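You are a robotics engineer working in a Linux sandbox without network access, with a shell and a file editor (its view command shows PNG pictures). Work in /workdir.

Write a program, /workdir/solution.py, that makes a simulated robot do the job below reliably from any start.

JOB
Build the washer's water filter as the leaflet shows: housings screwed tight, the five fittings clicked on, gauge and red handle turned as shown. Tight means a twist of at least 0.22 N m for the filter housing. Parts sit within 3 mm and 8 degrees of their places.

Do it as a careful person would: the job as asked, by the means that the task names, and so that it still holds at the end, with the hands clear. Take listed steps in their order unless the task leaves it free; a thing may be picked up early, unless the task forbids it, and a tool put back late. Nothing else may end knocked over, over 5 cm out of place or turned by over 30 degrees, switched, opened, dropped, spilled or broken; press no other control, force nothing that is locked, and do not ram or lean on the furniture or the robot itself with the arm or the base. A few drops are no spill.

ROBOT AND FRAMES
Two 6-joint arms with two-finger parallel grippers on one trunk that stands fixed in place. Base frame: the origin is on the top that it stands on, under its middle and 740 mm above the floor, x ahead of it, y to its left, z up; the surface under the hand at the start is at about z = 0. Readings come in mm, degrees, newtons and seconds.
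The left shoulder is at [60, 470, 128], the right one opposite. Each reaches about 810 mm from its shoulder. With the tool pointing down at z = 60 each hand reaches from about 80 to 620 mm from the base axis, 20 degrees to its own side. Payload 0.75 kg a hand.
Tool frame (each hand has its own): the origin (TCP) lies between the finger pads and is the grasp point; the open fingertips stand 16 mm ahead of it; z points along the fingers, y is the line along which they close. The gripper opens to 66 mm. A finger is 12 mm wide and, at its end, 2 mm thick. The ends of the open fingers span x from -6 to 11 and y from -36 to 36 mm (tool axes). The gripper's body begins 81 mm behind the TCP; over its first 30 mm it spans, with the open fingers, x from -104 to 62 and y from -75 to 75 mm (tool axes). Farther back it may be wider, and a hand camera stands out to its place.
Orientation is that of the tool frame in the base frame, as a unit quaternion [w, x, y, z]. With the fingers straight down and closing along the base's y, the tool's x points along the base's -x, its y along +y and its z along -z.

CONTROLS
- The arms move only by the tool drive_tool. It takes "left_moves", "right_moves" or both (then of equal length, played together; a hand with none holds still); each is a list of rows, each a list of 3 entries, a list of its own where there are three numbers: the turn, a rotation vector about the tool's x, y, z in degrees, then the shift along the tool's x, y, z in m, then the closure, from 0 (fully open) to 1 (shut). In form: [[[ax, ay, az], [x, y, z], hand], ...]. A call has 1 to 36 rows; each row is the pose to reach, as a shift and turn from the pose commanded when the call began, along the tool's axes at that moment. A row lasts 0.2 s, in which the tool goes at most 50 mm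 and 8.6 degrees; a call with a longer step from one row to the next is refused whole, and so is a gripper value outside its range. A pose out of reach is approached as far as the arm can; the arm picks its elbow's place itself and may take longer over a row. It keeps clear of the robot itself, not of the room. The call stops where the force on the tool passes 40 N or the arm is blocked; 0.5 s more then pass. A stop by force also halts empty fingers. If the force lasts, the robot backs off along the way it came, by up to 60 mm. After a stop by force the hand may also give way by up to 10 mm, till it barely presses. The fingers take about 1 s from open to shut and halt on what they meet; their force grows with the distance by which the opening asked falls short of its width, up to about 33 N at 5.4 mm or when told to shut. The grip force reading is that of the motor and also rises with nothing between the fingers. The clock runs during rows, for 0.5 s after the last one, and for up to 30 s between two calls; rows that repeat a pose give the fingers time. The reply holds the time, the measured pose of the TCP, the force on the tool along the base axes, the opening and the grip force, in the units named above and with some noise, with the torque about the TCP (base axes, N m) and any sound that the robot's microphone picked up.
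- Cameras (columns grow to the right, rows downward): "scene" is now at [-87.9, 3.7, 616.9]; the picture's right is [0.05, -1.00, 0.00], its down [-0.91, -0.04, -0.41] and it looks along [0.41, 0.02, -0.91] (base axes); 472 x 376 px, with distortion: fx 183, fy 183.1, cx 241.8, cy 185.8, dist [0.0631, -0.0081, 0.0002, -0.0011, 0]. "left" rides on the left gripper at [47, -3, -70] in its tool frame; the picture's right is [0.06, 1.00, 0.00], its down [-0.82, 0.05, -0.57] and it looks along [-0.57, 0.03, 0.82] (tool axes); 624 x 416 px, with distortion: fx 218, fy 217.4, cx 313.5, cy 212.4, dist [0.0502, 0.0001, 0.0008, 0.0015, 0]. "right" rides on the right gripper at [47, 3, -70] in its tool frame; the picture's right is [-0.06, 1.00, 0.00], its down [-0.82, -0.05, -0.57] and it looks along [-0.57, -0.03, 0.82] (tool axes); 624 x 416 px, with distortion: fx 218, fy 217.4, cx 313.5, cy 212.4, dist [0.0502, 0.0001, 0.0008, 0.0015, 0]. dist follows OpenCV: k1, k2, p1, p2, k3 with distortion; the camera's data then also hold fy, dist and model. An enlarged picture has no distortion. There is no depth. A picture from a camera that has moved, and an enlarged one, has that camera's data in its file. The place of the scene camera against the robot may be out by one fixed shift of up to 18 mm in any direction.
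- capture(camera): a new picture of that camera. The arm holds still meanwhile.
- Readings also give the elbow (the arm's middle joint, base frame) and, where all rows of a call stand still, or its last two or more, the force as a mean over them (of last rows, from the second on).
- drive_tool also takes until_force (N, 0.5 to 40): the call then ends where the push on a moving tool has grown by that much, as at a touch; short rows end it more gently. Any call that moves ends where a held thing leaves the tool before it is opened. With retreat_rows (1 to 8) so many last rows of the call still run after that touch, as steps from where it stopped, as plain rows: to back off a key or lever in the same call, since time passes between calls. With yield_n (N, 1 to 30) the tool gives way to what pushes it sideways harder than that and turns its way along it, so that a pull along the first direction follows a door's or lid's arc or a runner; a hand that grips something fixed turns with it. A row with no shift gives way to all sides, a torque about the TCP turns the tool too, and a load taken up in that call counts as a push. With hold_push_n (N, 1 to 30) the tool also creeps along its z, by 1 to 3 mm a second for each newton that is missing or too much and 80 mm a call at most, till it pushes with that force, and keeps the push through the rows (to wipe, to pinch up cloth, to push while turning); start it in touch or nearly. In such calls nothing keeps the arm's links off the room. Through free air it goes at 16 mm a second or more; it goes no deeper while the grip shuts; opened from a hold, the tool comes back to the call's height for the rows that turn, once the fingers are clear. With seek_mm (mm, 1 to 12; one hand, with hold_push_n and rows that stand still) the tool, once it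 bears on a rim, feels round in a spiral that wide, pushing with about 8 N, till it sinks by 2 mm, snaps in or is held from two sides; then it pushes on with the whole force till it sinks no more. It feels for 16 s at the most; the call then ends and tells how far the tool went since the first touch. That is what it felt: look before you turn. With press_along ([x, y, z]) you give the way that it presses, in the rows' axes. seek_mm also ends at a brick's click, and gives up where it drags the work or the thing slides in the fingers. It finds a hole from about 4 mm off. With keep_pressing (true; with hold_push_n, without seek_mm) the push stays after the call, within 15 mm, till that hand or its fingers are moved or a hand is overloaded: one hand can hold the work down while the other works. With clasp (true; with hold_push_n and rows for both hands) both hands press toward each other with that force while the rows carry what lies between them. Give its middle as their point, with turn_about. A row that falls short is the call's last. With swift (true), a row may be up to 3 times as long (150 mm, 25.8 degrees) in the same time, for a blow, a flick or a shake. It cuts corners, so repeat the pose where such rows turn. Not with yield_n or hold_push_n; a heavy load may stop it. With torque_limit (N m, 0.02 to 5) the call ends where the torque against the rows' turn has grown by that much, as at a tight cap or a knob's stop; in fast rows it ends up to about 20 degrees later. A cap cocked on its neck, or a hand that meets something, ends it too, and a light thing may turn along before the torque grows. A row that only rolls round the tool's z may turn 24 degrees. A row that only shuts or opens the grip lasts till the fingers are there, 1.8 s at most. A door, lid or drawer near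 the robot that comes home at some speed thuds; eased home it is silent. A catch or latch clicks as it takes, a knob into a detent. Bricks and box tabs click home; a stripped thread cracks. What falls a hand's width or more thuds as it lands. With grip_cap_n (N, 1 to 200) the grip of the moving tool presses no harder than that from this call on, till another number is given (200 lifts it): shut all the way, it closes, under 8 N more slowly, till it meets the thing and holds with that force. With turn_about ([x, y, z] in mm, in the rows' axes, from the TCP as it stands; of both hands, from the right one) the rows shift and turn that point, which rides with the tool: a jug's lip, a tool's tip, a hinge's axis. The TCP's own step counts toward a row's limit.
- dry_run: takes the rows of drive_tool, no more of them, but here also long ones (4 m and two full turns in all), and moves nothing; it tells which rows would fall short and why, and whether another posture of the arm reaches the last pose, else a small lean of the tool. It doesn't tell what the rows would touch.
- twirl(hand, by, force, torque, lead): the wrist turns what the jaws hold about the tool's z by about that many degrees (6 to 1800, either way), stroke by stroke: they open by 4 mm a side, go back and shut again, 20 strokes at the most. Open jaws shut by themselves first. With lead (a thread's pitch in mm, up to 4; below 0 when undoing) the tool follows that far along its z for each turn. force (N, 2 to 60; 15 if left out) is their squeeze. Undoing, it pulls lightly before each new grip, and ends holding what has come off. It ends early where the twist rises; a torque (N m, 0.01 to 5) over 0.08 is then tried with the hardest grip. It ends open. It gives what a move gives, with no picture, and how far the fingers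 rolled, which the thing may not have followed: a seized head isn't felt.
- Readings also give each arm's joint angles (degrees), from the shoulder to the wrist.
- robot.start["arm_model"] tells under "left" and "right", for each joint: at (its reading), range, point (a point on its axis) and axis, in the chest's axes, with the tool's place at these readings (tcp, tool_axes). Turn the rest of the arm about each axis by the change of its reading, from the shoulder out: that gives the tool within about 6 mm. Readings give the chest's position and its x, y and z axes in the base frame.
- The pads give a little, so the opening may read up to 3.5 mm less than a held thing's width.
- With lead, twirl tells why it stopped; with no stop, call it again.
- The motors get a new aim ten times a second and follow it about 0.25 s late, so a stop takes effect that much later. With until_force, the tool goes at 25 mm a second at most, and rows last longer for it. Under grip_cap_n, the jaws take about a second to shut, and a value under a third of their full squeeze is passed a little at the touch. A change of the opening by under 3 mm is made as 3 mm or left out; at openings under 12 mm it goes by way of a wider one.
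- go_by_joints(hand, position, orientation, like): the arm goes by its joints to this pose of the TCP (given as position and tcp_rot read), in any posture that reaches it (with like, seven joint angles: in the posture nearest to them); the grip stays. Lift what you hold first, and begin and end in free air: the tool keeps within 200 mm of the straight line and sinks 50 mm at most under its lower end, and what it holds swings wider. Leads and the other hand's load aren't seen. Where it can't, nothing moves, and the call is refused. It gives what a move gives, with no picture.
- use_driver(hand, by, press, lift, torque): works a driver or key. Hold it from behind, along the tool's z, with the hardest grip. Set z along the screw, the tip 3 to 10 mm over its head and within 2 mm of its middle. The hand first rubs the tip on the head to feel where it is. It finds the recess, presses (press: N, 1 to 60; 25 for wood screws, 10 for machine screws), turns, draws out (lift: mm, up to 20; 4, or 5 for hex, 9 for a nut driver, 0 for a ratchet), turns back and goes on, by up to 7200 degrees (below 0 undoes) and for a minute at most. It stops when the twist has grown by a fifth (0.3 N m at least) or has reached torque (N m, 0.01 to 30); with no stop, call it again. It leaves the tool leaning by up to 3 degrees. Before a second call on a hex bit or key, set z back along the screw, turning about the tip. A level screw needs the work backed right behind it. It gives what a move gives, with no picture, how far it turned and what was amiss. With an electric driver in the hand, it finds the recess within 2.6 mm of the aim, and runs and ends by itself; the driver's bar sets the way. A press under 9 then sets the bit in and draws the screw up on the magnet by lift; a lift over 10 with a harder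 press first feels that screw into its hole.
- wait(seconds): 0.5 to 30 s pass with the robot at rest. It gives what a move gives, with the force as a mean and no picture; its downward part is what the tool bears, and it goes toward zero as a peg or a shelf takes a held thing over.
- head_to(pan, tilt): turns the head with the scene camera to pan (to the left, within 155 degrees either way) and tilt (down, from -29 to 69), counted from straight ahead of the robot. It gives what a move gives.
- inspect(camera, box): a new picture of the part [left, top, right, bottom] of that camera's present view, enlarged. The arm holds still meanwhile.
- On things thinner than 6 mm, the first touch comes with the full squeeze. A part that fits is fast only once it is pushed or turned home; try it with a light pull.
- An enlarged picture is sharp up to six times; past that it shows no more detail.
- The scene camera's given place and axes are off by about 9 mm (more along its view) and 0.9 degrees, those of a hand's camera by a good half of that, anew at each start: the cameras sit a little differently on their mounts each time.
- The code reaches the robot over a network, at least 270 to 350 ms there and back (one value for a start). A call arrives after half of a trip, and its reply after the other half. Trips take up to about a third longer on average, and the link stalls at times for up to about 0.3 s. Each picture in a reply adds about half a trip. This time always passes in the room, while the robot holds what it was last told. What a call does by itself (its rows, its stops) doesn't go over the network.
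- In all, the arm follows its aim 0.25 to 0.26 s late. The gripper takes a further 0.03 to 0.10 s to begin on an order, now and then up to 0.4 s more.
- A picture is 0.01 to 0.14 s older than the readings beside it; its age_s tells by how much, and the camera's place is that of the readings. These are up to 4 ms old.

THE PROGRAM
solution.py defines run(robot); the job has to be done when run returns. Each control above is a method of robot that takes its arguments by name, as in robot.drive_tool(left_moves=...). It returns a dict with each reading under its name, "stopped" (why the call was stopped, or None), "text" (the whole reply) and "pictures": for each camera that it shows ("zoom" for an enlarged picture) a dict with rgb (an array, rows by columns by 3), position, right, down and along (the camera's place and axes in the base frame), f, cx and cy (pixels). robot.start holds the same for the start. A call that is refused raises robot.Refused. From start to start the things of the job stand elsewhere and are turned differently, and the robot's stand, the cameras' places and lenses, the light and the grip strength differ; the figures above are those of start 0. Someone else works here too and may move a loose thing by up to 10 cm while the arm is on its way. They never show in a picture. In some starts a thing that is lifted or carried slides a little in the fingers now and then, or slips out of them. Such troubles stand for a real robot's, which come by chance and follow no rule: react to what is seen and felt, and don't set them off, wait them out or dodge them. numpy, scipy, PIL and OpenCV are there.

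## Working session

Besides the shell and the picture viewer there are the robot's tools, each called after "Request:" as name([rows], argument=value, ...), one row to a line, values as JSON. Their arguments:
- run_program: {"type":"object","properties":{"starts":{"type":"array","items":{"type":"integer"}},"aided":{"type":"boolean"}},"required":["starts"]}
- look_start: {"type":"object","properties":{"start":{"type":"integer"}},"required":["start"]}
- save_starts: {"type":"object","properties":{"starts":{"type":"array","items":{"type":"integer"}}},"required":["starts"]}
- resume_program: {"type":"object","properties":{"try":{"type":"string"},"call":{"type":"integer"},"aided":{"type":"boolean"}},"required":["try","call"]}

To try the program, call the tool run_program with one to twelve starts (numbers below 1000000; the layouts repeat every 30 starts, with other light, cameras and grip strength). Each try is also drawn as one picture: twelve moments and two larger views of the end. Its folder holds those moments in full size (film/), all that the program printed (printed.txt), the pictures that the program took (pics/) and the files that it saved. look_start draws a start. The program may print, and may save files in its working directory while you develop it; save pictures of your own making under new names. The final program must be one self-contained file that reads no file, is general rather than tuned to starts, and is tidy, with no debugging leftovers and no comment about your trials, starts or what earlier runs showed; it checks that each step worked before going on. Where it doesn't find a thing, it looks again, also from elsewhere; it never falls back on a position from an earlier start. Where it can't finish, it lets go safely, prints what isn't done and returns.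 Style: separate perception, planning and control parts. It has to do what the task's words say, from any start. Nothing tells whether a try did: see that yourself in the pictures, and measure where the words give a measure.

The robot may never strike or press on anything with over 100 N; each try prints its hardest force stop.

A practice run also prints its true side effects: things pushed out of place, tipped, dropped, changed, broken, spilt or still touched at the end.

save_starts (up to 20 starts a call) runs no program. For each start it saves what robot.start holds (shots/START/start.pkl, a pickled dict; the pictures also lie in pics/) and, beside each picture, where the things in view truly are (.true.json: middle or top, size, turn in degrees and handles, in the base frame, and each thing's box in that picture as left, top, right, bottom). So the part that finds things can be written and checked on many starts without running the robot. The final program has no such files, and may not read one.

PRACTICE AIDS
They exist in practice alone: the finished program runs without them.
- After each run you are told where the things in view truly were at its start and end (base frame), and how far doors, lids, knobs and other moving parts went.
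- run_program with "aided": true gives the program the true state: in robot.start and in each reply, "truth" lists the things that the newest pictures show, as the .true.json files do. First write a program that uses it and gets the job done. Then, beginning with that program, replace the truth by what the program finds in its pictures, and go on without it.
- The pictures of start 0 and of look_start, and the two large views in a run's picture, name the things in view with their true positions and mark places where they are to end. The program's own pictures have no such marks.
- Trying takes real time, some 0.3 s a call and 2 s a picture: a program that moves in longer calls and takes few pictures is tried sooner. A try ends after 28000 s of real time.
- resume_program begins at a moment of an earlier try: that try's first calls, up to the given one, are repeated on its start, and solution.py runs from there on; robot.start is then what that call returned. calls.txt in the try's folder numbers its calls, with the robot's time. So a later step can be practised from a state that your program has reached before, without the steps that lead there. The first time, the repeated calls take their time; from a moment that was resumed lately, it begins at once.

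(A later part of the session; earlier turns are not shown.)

Request:
run_program(starts=[86,89,90,91,92,93,94,95,96,97,98,103], aided=true)

```text
start 86: the program ran to its end; ended at 1954 s after 1385 calls; force stops 0; side effects: none; picture: runs/037_start86/film.png
truly, at the start (base frame, mm): filter manifold middle [235.0, -55.0, 34.0], turned 135.0 degrees; sealing collar middle [151.0, 158.0, 5.0], turned 87.0 degrees; sediment cartridge middle [410.0, -280.0, 46.0], turned -133.0 degrees; sealing collar middle [139.0, 269.0, 5.0], turned 18.0 degrees; carbon cartridge middle [458.0, -351.0, 46.0], turned -76.0 degrees; sealing collar middle [449.0, 194.0, 5.0], turned 47.0 degrees; resin cartridge middle [468.0, -409.0, 46.0], turned 17.0 degrees; filter housing middle [331.0, 295.0, 27.0], turned -137.0 degrees; filter housing middle [543.0, 307.0, 27.0], turned -18.0 degrees; filter housing middle [486.0, 26.0, 27.0], turned -31.0 degrees; inlet coupling middle [340.0, -258.0, 13.0], turned -108.0 degrees; outlet coupling middle [476.0, -176.0, 13.0], turned 69.0 degrees; valve handle middle [373.0, -492.0, 12.0], turned -23.0 degrees; bleed cap middle [227.0, -317.0, 10.0], turned -47.0 degrees; pressure gauge middle [134.0, -275.0, 17.0], turned 141.0 degrees; filter leaflet middle [667.0, 27.0, 133.0], turned -93.0 degrees
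truly, at the end (base frame, mm): filter manifold middle [233.0, -56.0, 34.0], turned 135.0 degrees; sealing collar middle [276.0, -138.0, 39.0], turned 134.0 degrees; sediment cartridge middle [275.0, -139.0, 80.0], turned -105.0 degrees; sealing collar middle [212.0, -76.0, 39.0], turned -25.0 degrees; carbon cartridge middle [213.0, -77.0, 81.0], turned 78.0 degrees; sealing collar middle [151.0, -13.0, 39.0], turned -2.0 degrees; resin cartridge middle [151.0, -15.0, 80.0], turned 76.0 degrees; filter housing middle [213.0, -76.0, 89.0], turned 117.0 degrees; filter housing middle [151.0, -14.0, 89.0], turned 14.0 degrees; filter housing middle [275.0, -139.0, 89.0], turned 128.0 degrees; inlet coupling middle [356.0, -129.0, 59.0], turned 151.0 degrees; outlet coupling middle [161.0, 67.0, 60.0], turned -90.0 degrees; valve handle middle [305.0, -78.0, 53.0], turned 137.0 degrees; bleed cap middle [258.0, -31.0, 48.0], turned -28.0 degrees; pressure gauge middle [212.0, 16.0, 55.0], turned 135.0 degrees
carbon cartridge: stopped in row 6 (right hand): the held thing left the tool; the commanded pose is now the measured one
housing: the housing is not where it was
undone []

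start 89: the program ran to its end; ended at 2528 s after 2194 calls; force stops 0; side effects: none; picture: runs/037_start89/film.png
truly, at the start (base frame, mm): filter manifold middle [256.0, -66.0, 34.0], turned 93.0 degrees; sealing collar middle [45.0, 247.0, 5.0], turned 85.0 degrees; sediment cartridge middle [228.0, -363.0, 46.0], turned 127.0 degrees; sealing collar middle [130.0, 234.0, 5.0], turned 117.0 degrees; carbon cartridge middle [159.0, -328.0, 46.0], turned 87.0 degrees; sealing collar middle [48.0, 340.0, 5.0], turned 139.0 degrees; resin cartridge middle [345.0, -501.0, 46.0], turned -88.0 degrees; filter housing middle [244.0, 179.0, 27.0], turned 65.0 degrees; filter housing middle [354.0, 186.0, 27.0], turned -77.0 degrees; filter housing middle [269.0, 370.0, 27.0], turned -40.0 degrees; inlet coupling middle [90.0, -65.0, 13.0], turned 155.0 degrees; outlet coupling middle [290.0, -322.0, 13.0], turned 75.0 degrees; valve handle middle [46.0, -135.0, 12.0], turned 35.0 degrees; bleed cap middle [100.0, -324.0, 10.0], turned -69.0 degrees; pressure gauge middle [-27.0, -214.0, 17.0], turned 64.0 degrees; filter leaflet middle [498.0, -97.0, 133.0], turned -90.0 degrees
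truly, at the end (base frame, mm): filter manifold middle [257.0, -67.0, 34.0], turned 93.0 degrees; sediment cartridge middle [233.0, -156.0, 80.0], turned 170.0 degrees; sealing collar middle [234.0, -156.0, 39.0], turned 162.0 degrees; carbon cartridge middle [229.0, -69.0, 80.0], turned 86.0 degrees; sealing collar middle [223.0, 19.0, 39.0], turned 1.0 degrees; resin cartridge middle [225.0, 20.0, 80.0], turned -19.0 degrees; filter housing middle [229.0, -68.0, 89.0], turned 145.0 degrees; filter housing middle [233.0, -156.0, 89.0], turned 40.0 degrees; filter housing middle [224.0, 20.0, 89.0], turned 15.0 degrees; inlet coupling middle [300.0, -202.0, 59.0], turned -26.0 degrees; outlet coupling middle [285.0, 73.0, 59.0], turned -19.0 degrees; valve handle middle [296.0, -131.0, 53.0], turned 94.0 degrees; bleed cap middle [293.0, -65.0, 48.0], turned -129.0 degrees; pressure gauge middle [289.0, 1.0, 55.0], turned 93.0 degrees
pressure gauge: stopped in row 1 (right hand): the held thing left the tool; the commanded pose is now the measured one
pressure gauge: the pressure gauge is not to be found
housing: stopped in row 5 (right hand): the held thing left the tool; the commanded pose is now the measured one
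undone []

start 90: the program ran to its end; ended at 1971 s after 1430 calls; force stops 0; side effects: none; picture: runs/037_start90/film.png
truly, at the start (base frame, mm): filter manifold middle [209.0, 7.0, 34.0], turned -107.0 degrees; sealing collar middle [389.0, 377.0, 5.0], turned -160.0 degrees; sediment cartridge middle [129.0, -248.0, 46.0], turned 86.0 degrees; sealing collar middle [281.0, 355.0, 5.0], turned -132.0 degrees; carbon cartridge middle [432.0, 68.0, 46.0], turned -35.0 degrees; sealing collar middle [370.0, 223.0, 5.0], turned 127.0 degrees; resin cartridge middle [380.0, -140.0, 46.0], turned 62.0 degrees; filter housing middle [489.0, 262.0, 27.0], turned 9.0 degrees; filter housing middle [80.0, 280.0, 27.0], turned -42.0 degrees; filter housing middle [439.0, 482.0, 27.0], turned -87.0 degrees; inlet coupling middle [360.0, -81.0, 13.0], turned -8.0 degrees; outlet coupling middle [257.0, -341.0, 13.0], turned -41.0 degrees; valve handle middle [295.0, -249.0, 12.0], turned -137.0 degrees; bleed cap middle [456.0, -222.0, 10.0], turned -34.0 degrees; pressure gauge middle [389.0, -276.0, 17.0], turned 112.0 degrees; filter leaflet middle [623.0, -65.0, 133.0], turned -89.0 degrees
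truly, at the end (base frame, mm): filter manifold middle [209.0, 6.0, 34.0], turned -107.0 degrees; sealing collar middle [211.0, -87.0, 39.0], turned 67.0 degrees; sediment cartridge middle [260.0, 83.0, 80.0], turned 113.0 degrees; sealing collar middle [236.0, -2.0, 39.0], turned -177.0 degrees; carbon cartridge middle [236.0, -2.0, 80.0], turned -49.0 degrees; sealing collar middle [260.0, 82.0, 39.0], turned 97.0 degrees; resin cartridge middle [210.0, -87.0, 80.0], turned 89.0 degrees; filter housing middle [236.0, -2.0, 89.0], turned 101.0 degrees; filter housing middle [261.0, 82.0, 89.0], turned 61.0 degrees; filter housing middle [211.0, -87.0, 89.0], turned 115.0 degrees; inlet coupling middle [214.0, 148.0, 59.0], turned 44.0 degrees; outlet coupling middle [135.0, -116.0, 59.0], turned 105.0 degrees; valve handle middle [193.0, 79.0, 53.0], turned -105.0 degrees; bleed cap middle [174.0, 16.0, 48.0], turned -52.0 degrees; pressure gauge middle [156.0, -47.0, 55.0], turned -106.0 degrees
undone []

start 91: the program ran to its end; ended at 2121 s after 1698 calls; force stops 0; side effects: none; picture: runs/037_start91/film.png
truly, at the start (base frame, mm): filter manifold middle [217.0, -10.0, 34.0], turned -97.0 degrees; sealing collar middle [307.0, 243.0, 5.0], turned -8.0 degrees; sediment cartridge middle [388.0, -193.0, 46.0], turned 19.0 degrees; sealing collar middle [297.0, 393.0, 5.0], turned -102.0 degrees; carbon cartridge middle [365.0, -24.0, 46.0], turned 155.0 degrees; sealing collar middle [208.0, 395.0, 5.0], turned 114.0 degrees; resin cartridge middle [304.0, -385.0, 46.0], turned -159.0 degrees; filter housing middle [185.0, 245.0, 27.0], turned 178.0 degrees; filter housing middle [405.0, 173.0, 27.0], turned -80.0 degrees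; filter housing middle [417.0, 368.0, 27.0], turned 165.0 degrees; inlet coupling middle [113.0, -287.0, 13.0], turned 178.0 degrees; outlet coupling middle [395.0, -436.0, 13.0], turned 33.0 degrees; valve handle middle [456.0, -190.0, 12.0], turned -28.0 degrees; bleed cap middle [98.0, -202.0, 10.0], turned -115.0 degrees; pressure gauge middle [422.0, -303.0, 17.0], turned 136.0 degrees; filter leaflet middle [636.0, 137.0, 133.0], turned -97.0 degrees
truly, at the end (base frame, mm): filter manifold middle [216.0, -10.0, 34.0], turned -97.0 degrees; sealing collar middle [255.0, 74.0, 39.0], turned -25.0 degrees; sediment cartridge middle [254.0, 75.0, 80.0], turned 89.0 degrees; sealing collar middle [233.0, -100.0, 39.0], turned -66.0 degrees; carbon cartridge middle [244.0, -14.0, 80.0], turned 162.0 degrees; sealing collar middle [243.0, -13.0, 39.0], turned 83.0 degrees; resin cartridge middle [233.0, -101.0, 80.0], turned -98.0 degrees; filter housing middle [244.0, -13.0, 89.0], turned 90.0 degrees; filter housing middle [254.0, 74.0, 89.0], turned 158.0 degrees; filter housing middle [233.0, -100.0, 89.0], turned 79.0 degrees; inlet coupling middle [197.0, 132.0, 59.0], turned -22.0 degrees; outlet coupling middle [164.0, -142.0, 59.0], turned -172.0 degrees; valve handle middle [188.0, 60.0, 53.0], turned -95.0 degrees; bleed cap middle [180.0, -5.0, 48.0], turned -91.0 degrees; pressure gauge middle [172.0, -71.0, 55.0], turned -97.0 degrees
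undone []

start 92: the program ran to its end; ended at 2025 s after 1439 calls; force stops 0; side effects: none; picture: runs/037_start92/film.png
truly, at the start (base frame, mm): filter manifold middle [262.0, -61.0, 34.0], turned -83.0 degrees; sealing collar middle [344.0, 295.0, 5.0], turned 24.0 degrees; sediment cartridge middle [327.0, -316.0, 46.0], turned 91.0 degrees; sealing collar middle [156.0, 317.0, 5.0], turned 28.0 degrees; carbon cartridge middle [437.0, -181.0, 46.0], turned 114.0 degrees; sealing collar middle [472.0, -81.0, 5.0], turned -16.0 degrees; resin cartridge middle [327.0, -393.0, 46.0], turned 172.0 degrees; filter housing middle [416.0, 40.0, 27.0], turned 67.0 degrees; filter housing middle [435.0, 183.0, 27.0], turned 175.0 degrees; filter housing middle [112.0, 200.0, 27.0], turned 158.0 degrees; inlet coupling middle [483.0, -276.0, 13.0], turned 34.0 degrees; outlet coupling middle [239.0, -481.0, 13.0], turned -43.0 degrees; valve handle middle [124.0, -230.0, 12.0], turned 50.0 degrees; bleed cap middle [396.0, -347.0, 10.0], turned -74.0 degrees; pressure gauge middle [432.0, -425.0, 17.0], turned -81.0 degrees; filter leaflet middle [643.0, 28.0, 133.0], turned -83.0 degrees
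truly, at the end (base frame, mm): filter manifold middle [265.0, -58.0, 34.0], turned -84.0 degrees; sealing collar middle [293.0, -56.0, 39.0], turned 44.0 degrees; sediment cartridge middle [283.0, 31.0, 81.0], turned -84.0 degrees; sealing collar middle [304.0, -142.0, 39.0], turned 101.0 degrees; carbon cartridge middle [293.0, -55.0, 80.0], turned 134.0 degrees; sealing collar middle [282.0, 32.0, 39.0], turned 6.0 degrees; resin cartridge middle [303.0, -142.0, 80.0], turned -153.0 degrees; filter housing middle [283.0, 32.0, 89.0], turned -99.0 degrees; filter housing middle [293.0, -55.0, 89.0], turned -47.0 degrees; filter housing middle [303.0, -143.0, 89.0], turned 91.0 degrees; inlet coupling middle [214.0, 75.0, 59.0], turned 6.0 degrees; outlet coupling middle [245.0, -199.0, 59.0], turned 126.0 degrees; valve handle middle [222.0, 3.0, 53.0], turned 95.0 degrees; bleed cap middle [230.0, -62.0, 48.0], turned 172.0 degrees; pressure gauge middle [237.0, -128.0, 55.0], turned -84.0 degrees
pressure gauge: the pressure gauge is not where it was
undone []

start 93: the program ran to its end; ended at 2389 s after 2171 calls; force stops 3, the hardest at 40 N; side effects: none; picture: runs/037_start93/film.png
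truly, at the start (base frame, mm): filter manifold middle [229.0, 99.0, 34.0], turned -91.0 degrees; sealing collar middle [212.0, 513.0, 5.0], turned -55.0 degrees; sediment cartridge middle [94.0, -36.0, 46.0], turned -151.0 degrees; sealing collar middle [263.0, 321.0, 5.0], turned -63.0 degrees; carbon cartridge middle [365.0, -63.0, 46.0], turned 22.0 degrees; sealing collar middle [403.0, 155.0, 5.0], turned -138.0 degrees; resin cartridge middle [412.0, -306.0, 46.0], turned -33.0 degrees; filter housing middle [410.0, 308.0, 27.0], turned 101.0 degrees; filter housing middle [354.0, 431.0, 27.0], turned -146.0 degrees; filter housing middle [162.0, 337.0, 27.0], turned 7.0 degrees; inlet coupling middle [390.0, 57.0, 13.0], turned -38.0 degrees; outlet coupling middle [-5.0, -281.0, 13.0], turned 101.0 degrees; valve handle middle [302.0, -138.0, 12.0], turned 148.0 degrees; bleed cap middle [174.0, -152.0, 10.0], turned 160.0 degrees; pressure gauge middle [255.0, -315.0, 17.0], turned 161.0 degrees; filter leaflet middle [625.0, 23.0, 133.0], turned -77.0 degrees
truly, at the end (base frame, mm): filter manifold middle [230.0, 99.0, 34.0], turned -91.0 degrees; sealing collar middle [256.0, 12.0, 39.0], turned -157.0 degrees; sediment cartridge middle [260.0, 187.0, 80.0], turned -148.0 degrees; sealing collar middle [259.0, 187.0, 39.0], turned -80.0 degrees; carbon cartridge middle [258.0, 99.0, 80.0], turned 9.0 degrees; sealing collar middle [257.0, 99.0, 39.0], turned -156.0 degrees; resin cartridge middle [257.0, 11.0, 80.0], turned 5.0 degrees; filter housing middle [258.0, 99.0, 89.0], turned 23.0 degrees; filter housing middle [256.0, 11.0, 89.0], turned 70.0 degrees; filter housing middle [260.0, 187.0, 89.0], turned 28.0 degrees; inlet coupling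 middle [196.0, 238.0, 60.0], turned -135.0 degrees; outlet coupling middle [191.0, -38.0, 59.0], turned -31.0 degrees; valve handle middle [195.0, 166.0, 53.0], turned -89.0 degrees; bleed cap middle [194.0, 100.0, 48.0], turned 175.0 degrees; pressure gauge middle [193.0, 34.0, 55.0], turned -91.0 degrees
valve handle: stopped in row 5 (left hand): the force on the tool passed its limit at 40 N (the readings are from after the stop); the commanded pose is now the measured one
While clearing the hands: stopped in row 5 (left hand): the force on the tool passed its limit at 40 N (the readings are from after the stop); the commanded pose is now the measured one
While clearing the hands: stopped in row 5 (left hand): the force on the tool passed its limit at 40 N (the readings are from after the stop); the commanded pose is now the measured one
undone []

start 94: the program ran to its end; ended at 2016 s after 1842 calls; force stops 0; side effects: none; picture: runs/037_start94/film.png
truly, at the start (base frame, mm): filter manifold middle [147.0, -10.0, 34.0], turned -95.0 degrees; sealing collar middle [342.0, -67.0, 5.0], turned 150.0 degrees; sediment cartridge middle [514.0, -326.0, 46.0], turned -159.0 degrees; sealing collar middle [240.0, 234.0, 5.0], turned 41.0 degrees; carbon cartridge middle [383.0, -220.0, 46.0], turned 44.0 degrees; sealing collar middle [106.0, 219.0, 5.0], turned 156.0 degrees; resin cartridge middle [325.0, -324.0, 46.0], turned 34.0 degrees; filter housing middle [373.0, 44.0, 27.0], turned -129.0 degrees; filter housing middle [376.0, 221.0, 27.0], turned 23.0 degrees; filter housing middle [221.0, 356.0, 27.0], turned 39.0 degrees; inlet coupling middle [286.0, -232.0, 13.0], turned 133.0 degrees; outlet coupling middle [343.0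, -502.0, 13.0], turned -178.0 degrees; valve handle middle [513.0, -143.0, 12.0], turned 14.0 degrees; bleed cap middle [153.0, -227.0, 10.0], turned 176.0 degrees; pressure gauge middle [442.0, -314.0, 17.0], turned -17.0 degrees; filter leaflet middle [669.0, -155.0, 133.0], turned -95.0 degrees
truly, at the end (base frame, mm): filter manifold middle [148.0, -9.0, 34.0], turned -95.0 degrees; sealing collar middle [176.0, -12.0, 39.0], turned 178.0 degrees; sediment cartridge middle [184.0, 77.0, 80.0], turned -116.0 degrees; sealing collar middle [183.0, 77.0, 39.0], turned 20.0 degrees; carbon cartridge middle [177.0, -12.0, 80.0], turned 68.0 degrees; sealing collar middle [168.0, -98.0, 39.0], turned 42.0 degrees; resin cartridge middle [169.0, -99.0, 80.0], turned 75.0 degrees; filter housing middle [184.0, 77.0, 89.0], turned 8.0 degrees; filter housing middle [176.0, -11.0, 89.0], turned 67.0 degrees; filter housing middle [168.0, -99.0, 89.0], turned 68.0 degrees; inlet coupling middle [124.0, 132.0, 59.0], turned -134.0 degrees; outlet coupling middle [100.0, -143.0, 59.0], turned -158.0 degrees; valve handle middle [118.0, 60.0, 53.0], turned 82.0 degrees; bleed cap middle [112.0, -5.0, 48.0], turned 171.0 degrees; pressure gauge middle [106.0, -71.0, 55.0], turned -95.0 degrees
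collar: the collar is not where it was
undone []

start 95: the program ran to its end; ended at 2134 s after 1884 calls; force stops 0; side effects: none; picture: runs/037_start95/film.png
truly, at the start (base frame, mm): filter manifold middle [272.0, 35.0, 34.0], turned -92.0 degrees; sealing collar middle [66.0, 137.0, 5.0], turned 167.0 degrees; sediment cartridge middle [253.0, -319.0, 46.0], turned 7.0 degrees; sealing collar middle [178.0, 308.0, 5.0], turned -24.0 degrees; carbon cartridge middle [346.0, -191.0, 46.0], turned -102.0 degrees; sealing collar middle [467.0, -62.0, 5.0], turned 14.0 degrees; resin cartridge middle [388.0, -101.0, 46.0], turned -43.0 degrees; filter housing middle [299.0, 364.0, 27.0], turned 39.0 degrees; filter housing middle [540.0, 254.0, 27.0], turned 7.0 degrees; filter housing middle [439.0, 174.0, 27.0], turned 98.0 degrees; inlet coupling middle [385.0, 52.0, 13.0], turned 46.0 degrees; outlet coupling middle [143.0, -135.0, 13.0], turned 176.0 degrees; valve handle middle [404.0, -18.0, 12.0], turned -90.0 degrees; bleed cap middle [57.0, -189.0, 10.0], turned 72.0 degrees; pressure gauge middle [522.0, -166.0, 17.0], turned -80.0 degrees; filter leaflet middle [673.0, -49.0, 133.0], turned -89.0 degrees
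truly, at the end (base frame, mm): filter manifold middle [272.0, 35.0, 34.0], turned -92.0 degrees; sealing collar middle [297.0, -53.0, 39.0], turned -106.0 degrees; sediment cartridge middle [303.0, 123.0, 80.0], turned 46.0 degrees; sealing collar middle [303.0, 122.0, 39.0], turned -27.0 degrees; carbon cartridge middle [301.0, 34.0, 80.0], turned -59.0 degrees; sealing collar middle [300.0, 34.0, 39.0], turned -80.0 degrees; resin cartridge middle [297.0, -54.0, 80.0], turned -40.0 degrees; filter housing middle [300.0, 34.0, 89.0], turned 56.0 degrees; filter housing middle [297.0, -54.0, 89.0], turned 108.0 degrees; filter housing middle [303.0, 122.0, 89.0], turned 38.0 degrees; inlet coupling middle [241.0, 174.0, 60.0], turned 23.0 degrees; outlet coupling middle [232.0, -101.0, 59.0], turned 166.0 degrees; valve handle middle [239.0, 102.0, 53.0], turned -93.0 degrees; bleed cap middle [236.0, 36.0, 48.0], turned 55.0 degrees; pressure gauge middle [234.0, -30.0, 55.0], turned -93.0 degrees
undone []

start 96: the program ran to its end; ended at 1863 s after 1744 calls; force stops 0; side effects: none; picture: runs/037_start96/film.png
truly, at the start (base frame, mm): filter manifold middle [206.0, -45.0, 34.0], turned -84.0 degrees; sealing collar middle [6.0, 294.0, 5.0], turned 26.0 degrees; sediment cartridge middle [-48.0, -95.0, 46.0], turned -1.0 degrees; sealing collar middle [260.0, 273.0, 5.0], turned 97.0 degrees; carbon cartridge middle [396.0, -77.0, 46.0], turned -88.0 degrees; sealing collar middle [232.0, 361.0, 5.0], turned 44.0 degrees; resin cartridge middle [249.0, -263.0, 46.0], turned 179.0 degrees; filter housing middle [365.0, 49.0, 27.0], turned -55.0 degrees; filter housing middle [149.0, 194.0, 27.0], turned -11.0 degrees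; filter housing middle [433.0, 321.0, 27.0], turned 28.0 degrees; inlet coupling middle [176.0, -266.0, 13.0], turned -1.0 degrees; outlet coupling middle [307.0, -287.0, 13.0], turned -16.0 degrees; valve handle middle [-6.0, -290.0, 12.0], turned 72.0 degrees; bleed cap middle [120.0, -251.0, 10.0], turned -101.0 degrees; pressure gauge middle [410.0, -323.0, 17.0], turned -150.0 degrees; filter leaflet middle [575.0, -15.0, 133.0], turned -102.0 degrees
truly, at the end (base frame, mm): filter manifold middle [207.0, -44.0, 34.0], turned -84.0 degrees; sealing collar middle [245.0, -129.0, 39.0], turned 31.0 degrees; sediment cartridge middle [226.0, 46.0, 80.0], turned 64.0 degrees; sealing collar middle [225.0, 46.0, 39.0], turned 72.0 degrees; carbon cartridge middle [236.0, -41.0, 80.0], turned -69.0 degrees; sealing collar middle [234.0, -42.0, 39.0], turned 6.0 degrees; resin cartridge middle [245.0, -129.0, 80.0], turned -161.0 degrees; filter housing middle [235.0, -41.0, 89.0], turned 49.0 degrees; filter housing middle [226.0, 47.0, 89.0], turned 18.0 degrees; filter housing middle [244.0, -128.0, 89.0], turned 93.0 degrees; inlet coupling middle [157.0, 89.0, 60.0], turned -67.0 degrees; outlet coupling middle [186.0, -185.0, 59.0], turned -174.0 degrees; valve handle middle [164.0, 18.0, 53.0], turned 97.0 degrees; bleed cap middle [171.0, -48.0, 48.0], turned -65.0 degrees; pressure gauge middle [178.0, -113.0, 55.0], turned -84.0 degrees
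sediment cartridge: there is no free way for the arm
undone []

start 97: the program ran to its end; ended at 2054 s after 1690 calls; force stops 0; side effects: none; picture: runs/037_start97/film.png
truly, at the start (base frame, mm): filter manifold middle [275.0, -26.0, 34.0], turned -90.0 degrees; sealing collar middle [11.0, 102.0, 5.0], turned 116.0 degrees; sediment cartridge middle [257.0, -258.0, 46.0], turned -88.0 degrees; sealing collar middle [34.0, 268.0, 5.0], turned -34.0 degrees; carbon cartridge middle [27.0, -267.0, 46.0], turned -10.0 degrees; sealing collar middle [232.0, 236.0, 5.0], turned 131.0 degrees; resin cartridge middle [393.0, -192.0, 46.0], turned -56.0 degrees; filter housing middle [423.0, -85.0, 27.0], turned -21.0 degrees; filter housing middle [381.0, 319.0, 27.0], turned 46.0 degrees; filter housing middle [212.0, 368.0, 27.0], turned -81.0 degrees; inlet coupling middle [475.0, -434.0, 13.0], turned 80.0 degrees; outlet coupling middle [195.0, -289.0, 13.0], turned -37.0 degrees; valve handle middle [362.0, -276.0, 12.0], turned -105.0 degrees; bleed cap middle [385.0, -424.0, 10.0], turned 112.0 degrees; pressure gauge middle [106.0, -97.0, 17.0], turned 93.0 degrees; filter leaflet middle [625.0, 49.0, 133.0], turned -94.0 degrees
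truly, at the end (base frame, mm): filter manifold middle [274.0, -25.0, 34.0], turned -89.0 degrees; sealing collar middle [302.0, -25.0, 39.0], turned 19.0 degrees; sediment cartridge middle [300.0, 63.0, 80.0], turned -42.0 degrees; sealing collar middle [303.0, -112.0, 39.0], turned 3.0 degrees; carbon cartridge middle [302.0, -25.0, 80.0], turned -58.0 degrees; resin cartridge middle [302.0, -113.0, 81.0], turned -45.0 degrees; filter housing middle [300.0, 63.0, 89.0], turned -67.0 degrees; filter housing middle [303.0, -113.0, 89.0], turned 104.0 degrees; filter housing middle [302.0, -25.0, 89.0], turned 166.0 degrees; inlet coupling middle [236.0, 112.0, 59.0], turned -44.0 degrees; outlet coupling middle [240.0, -164.0, 59.0], turned -180.0 degrees; valve handle middle [237.0, 40.0, 53.0], turned 90.0 degrees; bleed cap middle [238.0, -26.0, 48.0], turned -176.0 degrees; pressure gauge middle [239.0, -92.0, 55.0], turned -90.0 degrees
collar: stopped in row 14 (left hand): the held thing left the tool; the commanded pose is now the measured one
undone []

start 98: the program ran to its end; ended at 2077 s after 1618 calls; force stops 0; side effects: none; picture: runs/037_start98/film.png
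truly, at the start (base frame, mm): filter manifold middle [277.0, -76.0, 34.0], turned -90.0 degrees; sealing collar middle [426.0, 79.0, 5.0], turned -24.0 degrees; sediment cartridge middle [539.0, -365.0, 46.0], turned -109.0 degrees; sealing collar middle [188.0, 165.0, 5.0], turned -62.0 degrees; carbon cartridge middle [468.0, -294.0, 46.0], turned 94.0 degrees; sealing collar middle [466.0, 355.0, 5.0], turned -55.0 degrees; resin cartridge middle [395.0, -106.0, 46.0], turned 31.0 degrees; filter housing middle [409.0, 207.0, 27.0], turned 22.0 degrees; filter housing middle [279.0, 365.0, 27.0], turned 83.0 degrees; filter housing middle [290.0, 207.0, 27.0], turned 62.0 degrees; inlet coupling middle [396.0, -178.0, 13.0], turned 165.0 degrees; outlet coupling middle [137.0, -283.0, 13.0], turned 176.0 degrees; valve handle middle [386.0, -8.0, 12.0], turned -129.0 degrees; bleed cap middle [127.0, -325.0, 10.0], turned 78.0 degrees; pressure gauge middle [391.0, -333.0, 17.0], turned -39.0 degrees; filter leaflet middle [673.0, -33.0, 133.0], turned -100.0 degrees
truly, at the end (base frame, mm): filter manifold middle [276.0, -76.0, 34.0], turned -90.0 degrees; sealing collar middle [305.0, 12.0, 39.0], turned -47.0 degrees; sediment cartridge middle [304.0, 11.0, 80.0], turned 41.0 degrees; sealing collar middle [305.0, -76.0, 39.0], turned -68.0 degrees; carbon cartridge middle [304.0, -77.0, 80.0], turned 123.0 degrees; sealing collar middle [304.0, -164.0, 39.0], turned -107.0 degrees; resin cartridge middle [304.0, -165.0, 80.0], turned 45.0 degrees; filter housing middle [304.0, -76.0, 89.0], turned 105.0 degrees; filter housing middle [304.0, -164.0, 89.0], turned 86.0 degrees; filter housing middle [304.0, 12.0, 89.0], turned 24.0 degrees; inlet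 coupling middle [240.0, 62.0, 60.0], turned 38.0 degrees; outlet coupling middle [240.0, -214.0, 59.0], turned 127.0 degrees; valve handle middle [240.0, -10.0, 53.0], turned 88.0 degrees; bleed cap middle [240.0, -76.0, 48.0], turned 64.0 degrees; pressure gauge middle [240.0, -142.0, 55.0], turned -90.0 degrees
sediment cartridge: the sediment cartridge does not go home
undone []

start 103: the program ran to its end; ended at 1943 s after 1571 calls; force stops 1, the hardest at 40 N; side effects: none; picture: runs/037_start103/film.png
truly, at the start (base frame, mm): filter manifold middle [251.0, 2.0, 34.0], turned -91.0 degrees; sealing collar middle [378.0, 314.0, 5.0], turned -1.0 degrees; sediment cartridge middle [227.0, -387.0, 46.0], turned 163.0 degrees; sealing collar middle [298.0, 229.0, 5.0], turned 22.0 degrees; carbon cartridge middle [228.0, -236.0, 46.0], turned -132.0 degrees; sealing collar middle [15.0, 161.0, 5.0], turned 176.0 degrees; resin cartridge middle [291.0, -323.0, 46.0], turned 43.0 degrees; filter housing middle [390.0, 76.0, 27.0], turned 107.0 degrees; filter housing middle [203.0, 417.0, 27.0], turned -100.0 degrees; filter housing middle [397.0, 414.0, 27.0], turned -133.0 degrees; inlet coupling middle [197.0, -312.0, 13.0], turned 8.0 degrees; outlet coupling middle [-7.0, -257.0, 13.0], turned 167.0 degrees; valve handle middle [402.0, -429.0, 12.0], turned 44.0 degrees; bleed cap middle [279.0, -383.0, 10.0], turned 63.0 degrees; pressure gauge middle [401.0, -143.0, 17.0], turned -133.0 degrees; filter leaflet middle [612.0, -47.0, 133.0], turned -73.0 degrees
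truly, at the end (base frame, mm): filter manifold middle [250.0, 2.0, 34.0], turned -91.0 degrees; sealing collar middle [277.0, -86.0, 39.0], turned -27.0 degrees; sediment cartridge middle [280.0, 90.0, 80.0], turned 101.0 degrees; sealing collar middle [280.0, 89.0, 39.0], turned 3.0 degrees; carbon cartridge middle [279.0, 2.0, 80.0], turned -136.0 degrees; resin cartridge middle [277.0, -87.0, 80.0], turned 72.0 degrees; filter housing middle [280.0, 89.0, 89.0], turned -80.0 degrees; filter housing middle [278.0, 1.0, 89.0], turned 157.0 degrees; filter housing middle [277.0, -87.0, 89.0], turned 9.0 degrees; inlet coupling middle [217.0, 141.0, 59.0], turned 13.0 degrees; outlet coupling middle [212.0, -135.0, 59.0], turned 139.0 degrees; valve handle middle [216.0, 69.0, 53.0], turned -92.0 degrees; bleed cap middle [214.0, 3.0, 48.0], turned 148.0 degrees; pressure gauge middle [213.0, -63.0, 55.0], turned -90.0 degrees
undone []
```

```bash
cd /workdir; grep -E "TROUBLE|MOVED|SHORT|Error" runs/037_start*/log.txt | cut -c1-200; python3 endcheck.py '037' 10
```

```text
runs/037_start103/log.txt:1464    MOVED filter housing [456.0, -66.0, 46.0] tilt 0 by 68
runs/037_start86/log.txt: 241    MOVED bleed cap [186.0, -349.0, 10.0] tilt 0 by 53
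runs/037_start86/log.txt: 832 TROUBLE stopped in row 6 (right hand): the held thing left the tool; the commanded pose is now the measured one
runs/037_start86/log.txt: 836    MOVED carbon cartridge [457.0, -350.0, 46.0] tilt 0 by 999
runs/037_start86/log.txt:1266 TROUBLE the housing is not where it was
runs/037_start86/log.txt:1270    MOVED filter housing [266.0, 119.0, 46.0] tilt 0 by 204
runs/037_start89/log.txt: 601    MOVED pressure gauge [-51.0, -191.0, 22.0] tilt 76 by 37
runs/037_start89/log.txt: 602 TROUBLE stopped in row 1 (right hand): the held thing left the tool; the commanded pose is now the measured one
runs/037_start89/log.txt: 606    MOVED pressure gauge [40.0, -212.0, 18.0] tilt 68 by 999
runs/037_start89/log.txt: 697 TROUBLE the pressure gauge is not to be found
runs/037_start89/log.txt:1742 TROUBLE stopped in row 5 (right hand): the held thing left the tool; the commanded pose is now the measured one
runs/037_start89/log.txt:1746    MOVED filter housing [87.0, -179.0, 46.0] tilt 0 by 391
runs/037_start91/log.txt:1281    MOVED filter housing [372.0, 18.0, 87.0] tilt 84 by 45
runs/037_start91/log.txt:1291    MOVED filter housing [359.0, 12.0, 27.0] tilt 90 by 56
runs/037_start92/log.txt: 401    MOVED pressure gauge [463.0, -501.0, 18.0] tilt 1 by 86
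runs/037_start92/log.txt: 461 TROUBLE the pressure gauge is not where it was
runs/037_start93/log.txt: 560 TROUBLE stopped in row 5 (left hand): the force on the tool passed its limit at 40 N (the readings are from after the stop); the commanded pose is now the measured one
runs/037_start93/log.txt: 584 TROUBLE in recover stopped in row 5 (left hand): the force on the tool passed its limit at 40 N (the readings are from after the stop); the commanded pose is now the meas
runs/037_start93/log.txt: 608 TROUBLE in recover stopped in row 5 (left hand): the force on the tool passed its limit at 40 N (the readings are from after the stop); the commanded pose is now the meas
runs/037_start93/log.txt: 615    MOVED valve handle [12.0, 178.0, 12.0] tilt 122 by 999
runs/037_start94/log.txt:1120    MOVED sealing collar [104.0, 281.0, 5.0] tilt 0 by 61
runs/037_start94/log.txt:1120 TROUBLE the collar is not where it was
runs/037_start94/log.txt:1124    MOVED sealing collar [102.0, 314.0, 5.0] tilt 0 by 164
runs/037_start96/log.txt:1095 TROUBLE there is no free way for the arm
runs/037_start97/log.txt: 749 TROUBLE stopped in row 14 (left hand): the held thing left the tool; the commanded pose is now the measured one
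runs/037_start97/log.txt: 754    MOVED sealing collar [35.0, 183.0, 5.0] tilt 0 by 81
runs/037_start98/log.txt:1112 TROUBLE the sediment cartridge does not go home
runs/037_start98/log.txt:1113    !! SHORT drive_tool (row 3: the arm is stretched; short by 11.0 mm and 0.0 degrees)
collar 36 dist [0.98 1.58 2.1 ] tilt [0. 0. 0.] z [0.5 0.5 0.5]
housing 36 dist [0.55 0.86 1.17] tilt [0. 0. 0.] z [-0.2 -0.2 -0.2]
cartridge 36 dist [0.88 1.45 1.84] tilt [0. 1. 2.] z [-0.2 -0.2  0.8]
coupling 24 dist [0.76 1.05 1.41] tilt [0. 0. 0.] z [-0.3  0.7  0.7]
handle 12 dist [0.41 0.93 1.08] tilt [0. 0. 0.] z [0. 0. 0.]
cap 12 dist [0.37 0.83 0.87] tilt [0. 0. 0.] z [0. 0. 0.]
gauge 12 dist [0.41 0.82 1.08] tilt [0. 0. 0.] z [0. 0. 0.]
collar 2.1 0 [-0.38  2.01  0.5 ] 037_start92 (88.0, 28.0) 1437
cartridge 1.8 1 [-0.55 -1.74 -0.2 ] 037_start90 (-88.0, 28.0) 1428
cartridge 1.8 0 [ 0.48 -1.54  0.8 ] 037_start97 (88.0, 28.0) 1688
collar 1.8 0 [ 0.27 -1.69  0.5 ] 037_start92 (-88.0, 28.0) 1437
cartridge 1.8 0 [ 1.37 -0.8   0.8 ] 037_start92 (-88.0, 28.0) 1437
collar 1.6 0 [-1.47 -0.49  0.5 ] 037_start93 (88.0, 28.0) 2169
collar 1.6 0 [ 0.41 -1.45  0.5 ] 037_start90 (-88.0, 28.0) 1428
collar 1.6 0 [-0.34  1.45  0.5 ] 037_start89 (88.0, 28.0) 2192
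cartridge 1.5 2 [-0.71  0.99  0.8 ] 037_start86 (0.0, 28.0) 1383
cartridge 1.4 0 [-1.03  0.99 -0.2 ] 037_start86 (88.0, 28.0) 1383
```

```bash
cd /workdir && W=200 ./lg 037_start93 520 625 | tail -90; echo; sed -n 556,562p runs/037_start93/calls.txt | cut -c1-250
```

```text
 528  move valve handle left lean 55 cost 9.1 -> 0
 530     part [(557, 0.51, 0.46)] [-0.15 -3.13  2.05  0.08  0.86  0.34] err [ 2.4  0.5 -2.1] tilt 122/90
 533     part [(399, 0.35, 0.41)] [-0.26 -0.29 -0.61  0.04 -0.14 -1.26] err [ 1.8  0.2 -2.3] tilt 122/90
 533     searched 399 0.35 0.41 [-0.26 -0.29 -0.61  0.04 -0.14 -1.26] err [ 1.8  0.2 -2.3] tilt 122/90
 538   gripped F [4.3, 0.0, 1.1] Tz 0.0 w 46.8 32.8
 540     held 0.61 124 [-0.52 10.26  1.31 25.12  0.74  4.68] g [24.25  0.11 19.21]
 555   put down at [ 60. 180.   0.] 0
 559     held 0.4 76 [-0.31 -2.24 -0.61  0.02 -0.16 -1.22] g [24.47 -0.15 21.52]
 560    !! drive_tool stopped in row 5 (left hand): the force on the tool passed its limit at 40 N (the readings are from after the stop); the commanded pose is now the measured one None
 560 TROUBLE stopped in row 5 (left hand): the force on the tool passed its limit at 40 N (the readings are from after the stop); the commanded pose is now the measured one
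 580   put down at [ 60. 150.   0.] 0
 583     held 0.58 105 [ 0.19 -3.19  1.22 -0.21 -0.06 -0.07] g [22.73  0.04 24.46]
 584    !! drive_tool stopped in row 5 (left hand): the force on the tool passed its limit at 40 N (the readings are from after the stop); the commanded pose is now the measured one None
 584 TROUBLE in recover stopped in row 5 (left hand): the force on the tool passed its limit at 40 N (the readings are from after the stop); the commanded pose is now the measured one
 604   put down at [ 60. 150.   0.] 0
 607     held 0.55 103 [-0.09 -0.08 -4.08  1.98  0.12  0.17] g [26.73 -0.05 25.24]
 608    !! drive_tool stopped in row 5 (left hand): the force on the tool passed its limit at 40 N (the readings are from after the stop); the commanded pose is now the measured one None
 608 TROUBLE in recover stopped in row 5 (left hand): the force on the tool passed its limit at 40 N (the readings are from after the stop); the commanded pose is now the measured one
 609    !! drive_tool stopped in row 2 (left hand): the force on the tool changed by as much as was asked; the commanded pose now lies on the row's line, as far along as the tool got None
 615    MOVED valve handle [12.0, 178.0, 12.0] tilt 122 by 999
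 623     manifold scene 0.84 441 px 13 [ 0.15  0.34  0.18  0.12 -0.12  0.  ]
 623     found valve handle 90 [ 17. 177.   9.] 701 0.63 0.82 err [ 5.  -1.1 -3.2] tilt 122/125

556 508.1 s drive_tool
557 512.5 s drive_tool
558 514.1 s drive_tool
559 514.4 s capture
560 517.0 s drive_tool
561 518.8 s drive_tool
562 519.9 s go_by_joints
```

```bash
cd /workdir && cat src/k_drive.py
```

```text
# ======================================================================================
# Control: moving one hand accurately with soft, sticky joints
# ======================================================================================

JOINT_STIFFNESS = np.array([43.0, 265.0, 227.0, 10.0, 37.0, 12.0])      # N m per radian


def joint_sag(q):
    """How far beyond its command each joint hangs, in the middle of its friction band."""
    return gravity_load(q) * [0, 1.27, 0.35, 0.6, 0.4, 0]


def joint_friction(q):
    """Half the width of each joint's friction band."""
    return np.array([0.2, 0.35, 0.55, 0.12, 0.25, 0.3]) + np.abs(gravity_load(q)) * [0, 0.65, 0, 0, 0, 0]


class Halted(Trouble):
    """The robot ended a move early."""


class Link:
    """The connection to the robot, with its latest readings and the sounds heard."""

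    def __init__(self, robot):
        self.robot, self.readings, self.sounds = robot, robot.start, []

    def call(self, control, **arguments):
        try:
            reply = getattr(self.robot, control)(**arguments)
        except self.robot.Refused as refusal:
            raise Trouble(f"{control} was refused: {refusal}") from None
        if "left_position" in reply:
            self.readings = reply
        if reply.get("heard"):
            self.sounds.append(str(reply["heard"]))
        DEV.record(control, arguments, reply)  #D
        return reply


class Hand:
    """Drives one arm in true poses: the calibration, the joints' sag and their friction are allowed for."""

    def __init__(self, link, calibration, name):
        self.link, self.calibration, self.name = link, calibration, name
        self.arm = calibration.arms[name]
        self.command, self.opening, self.in_step = self.joints(), OPEN_WIDTH, False
        self.way, self.trim = np.zeros(6), np.zeros(6)

    def reading(self, key):
        return self.link.readings[f"{self.name}_{key}"]

    def joints(self):
        q = self.arm.joints(tool_reading(self.link.readings, self.name))
        return np.delete(self.reading("joint angles"), 2) if q is None else q

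    def pose(self):
        return self.calibration.true_tool(self.name, tool_reading(self.link.readings, self.name))

    def goal(self, T):
        q = self.calibration.read_joints(self.name, T)
        if self.arm.slack(q) < -6:
            raise Trouble("a pose is out of reach")
        return q

    def moves(self, steps):
        """The rows for steps [shift, turn] from the commanded pose, along the tool's axes."""
        closure = 1 - self.opening / OPEN_WIDTH
        return {self.name + "_moves": [[step[3:].tolist(), (step[:3] / 1000).tolist(), closure] for step in steps]}

    def reaches(self, T):
        """Ask the robot whether it would let the hand get to a pose and a little beyond."""
        q = self.calibration.read_joints(self.name, shifted(T, -3 * UP)) + [0, 0, 1, 0, 0, 0]
        path = [*np.linspace(self.command, high_posture(q), 17)[1:], *np.linspace(high_posture(q), q, 13)[1:]]
        steps = [np.zeros(6)]
        for q in path:
            step = difference(self.arm.tool(q), self.arm.tool(self.command))
            twin = step - np.concatenate([np.zeros(3), 360 * unit(step[3:])])
            steps.append(min(step, twin, key=lambda option: np.linalg.norm(option - steps[-1])))
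        return "fall short" not in self.link.call("dry_run", **self.moves(steps[1:]))["text"]

    def rows(self, steps, **options):
        reply = self.link.call("drive_tool", **self.moves(steps), **options)
        if reply["stopped"] or "out of reach" in reply["text"]:
            self.command, self.in_step = self.joints(), False
            raise Halted(reply["stopped"] or "a pose was out of reach")

    def send(self, corners, stride=35.0, turn=8.0):
        """Play joint commands from the present one through the corners, in steps that fit into rows."""
        commands = [self.command]
        for corner in corners:
            count = 1
            while True:
                line = np.linspace(commands[-1], corner, count + 1)
                poses = [self.arm.tool(q) for q in line]
                moves = np.array([difference(b, a) for a, b in zip(poses, poses[1:])]).reshape(-1, 2, 3)
                excess = (np.linalg.norm(moves, axis=2) / [stride, turn]).max()
                if excess <= 1:
                    break
                count = max(count + 1, int(count * excess))
            commands += list(line[1:])
        size = min(36, int(165 / turn))
        for first in range(1, len(commands), size):
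            chunk, origin = commands[first:first + size], self.arm.tool(self.command)
            self.rows([difference(self.arm.tool(q), origin) for q in chunk])
            self.command = chunk[-1]

    def resync(self):
        """Make the robot's commanded pose known again; the hand must be in free air."""
        command = self.joints() - joint_sag(self.joints())
        T = self.arm.tool(command)
        x, y, z, w = Rotation.from_matrix(T[:3, :3]).as_quat()
        self.link.call("go_by_joints", hand=self.name, position=T[:3, 3].tolist(), orientation=[w, x, y, z],
                       like=np.insert(command, 2, 0.0).tolist())
        self.command, self.in_step = command, True

    def aim(self, q):
        """The command that holds the joints at q, each at the point of moving on in its way."""
        return q - joint_sag(q) + self.way * joint_friction(q) + self.trim

    def head_for(self, travel):
        self.way, self.trim = np.sign(travel) * (np.abs(travel) > 0.1), np.zeros(6)

    def follow(self, corners):
        """Pass through corners in joint space, pausing at each so that it isn't cut."""
        commands = []
        for before, q in zip([self.joints()] + corners, corners):
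            self.head_for(q - before)
            commands += [self.aim(before), self.aim(q), self.aim(q)]
        self.send(commands[:-1])
        if corners and np.abs(self.joints() - corners[-1]).max() > 4:
            self.in_step = False
            raise Trouble("the arm did not arrive")

    def line(self, T, stride=12.0):
        """Go straight to a pose nearby."""
        start = self.pose()
        step = difference(T, start)
        shares = np.linspace(0, 1, 2 + int(np.linalg.norm(step[:3]) / stride))
        path = [self.goal(nudged(start, share * step)) for share in shares]
        commands = []
        for before, q in zip(path, path[1:]):
            self.head_for((q - before) * len(path))
            commands += [self.aim(q)] if commands else [self.aim(before), self.aim(q)]
        self.send(commands)

    def settle(self, T, onward, tolerance=0.7):
        """Come to rest just at T, each joint arriving in the way in which it goes on towards the onward pose."""
        goal = self.goal(T)
        travel = (self.goal(onward) - goal) / np.linalg.norm((onward - T)[:3, 3])
        self.way, self.trim = np.where(travel < 0, -1.0, 1.0), np.zeros(6)
        run_up = self.way * np.maximum(5 * np.abs(travel), [0.3, 0.4, 0.5, 0.5, 0.5, 0.7])
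        for _ in range(5):
            end = self.aim(goal)
            back = end - run_up - 2 * self.way * joint_friction(goal)
            self.send([back, back, end - run_up, end - run_up / 2, end])
            miss = goal - self.joints()
            error = (self.pose() - T)[:3, 3]
            DEV.note("      settle", error, miss)  #D
            if np.linalg.norm(error * [1, 1, 0.3]) < tolerance and np.abs(miss).max() < 1.0:
                break
            self.trim += 0.5 * np.clip(miss, -1.5, 1.5)

    def advance(self, T, push=0.0, stride=3.0):
        """Go on from where the hand settled, pressing down with so many newtons where it is held up."""
        q = self.goal(T)
        torques = np.degrees(self.arm.jacobian(q)[2]) * -push / 1000
        self.send([self.aim(q) + np.degrees(torques / JOINT_STIFFNESS)], stride)

    def centre(self, T, push):
        """Undo a sideways drift from T, all the while pressing down with so many newtons."""
        goal = self.goal(T)
        self.head_for(goal - self.joints())
        for _ in range(4):
            self.advance(T, push)
            DEV.status(self, f"    centred {(self.pose() - T)[:3, 3]}")  #D
            if np.linalg.norm((self.pose() - T)[:2, 3]) < 0.6:
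                break
            self.trim += 0.5 * np.clip(goal - self.joints(), -1.5, 1.5)

    def grip(self, opening):
        self.opening = opening
        self.send([self.command])
        return self.reading("width")

    def withdraw(self, opening, offset):
        """Stop pressing, set the fingers and move away."""
        if self.in_step:
            self.head_for(np.zeros(6))
            self.send([self.aim(self.joints())])
        if opening != self.opening:
            self.grip(opening)
        if self.in_step:
            self.line(shifted(self.pose(), offset))
        else:
            self.back_off(np.linalg.norm(offset))

    def vertical(self, height):
        up = self.pose()[:3, :3].T @ UP
        return [np.concatenate([up * z, np.zeros(3)]) for z in np.linspace(0, height, 2 + int(abs(height) / 12))[1:]]

    def back_off(self, height):
        """Rise without knowing the commanded pose."""
        with contextlib.suppress(Halted):
            self.rows(self.vertical(height))
        self.resync()

    def touch_down(self):
        """Go straight down until something is touched."""
        self.in_step = False
        with contextlib.suppress(Halted):
            self.rows(self.vertical(-min(self.pose()[2, 3], 400)), until_force=8)
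```

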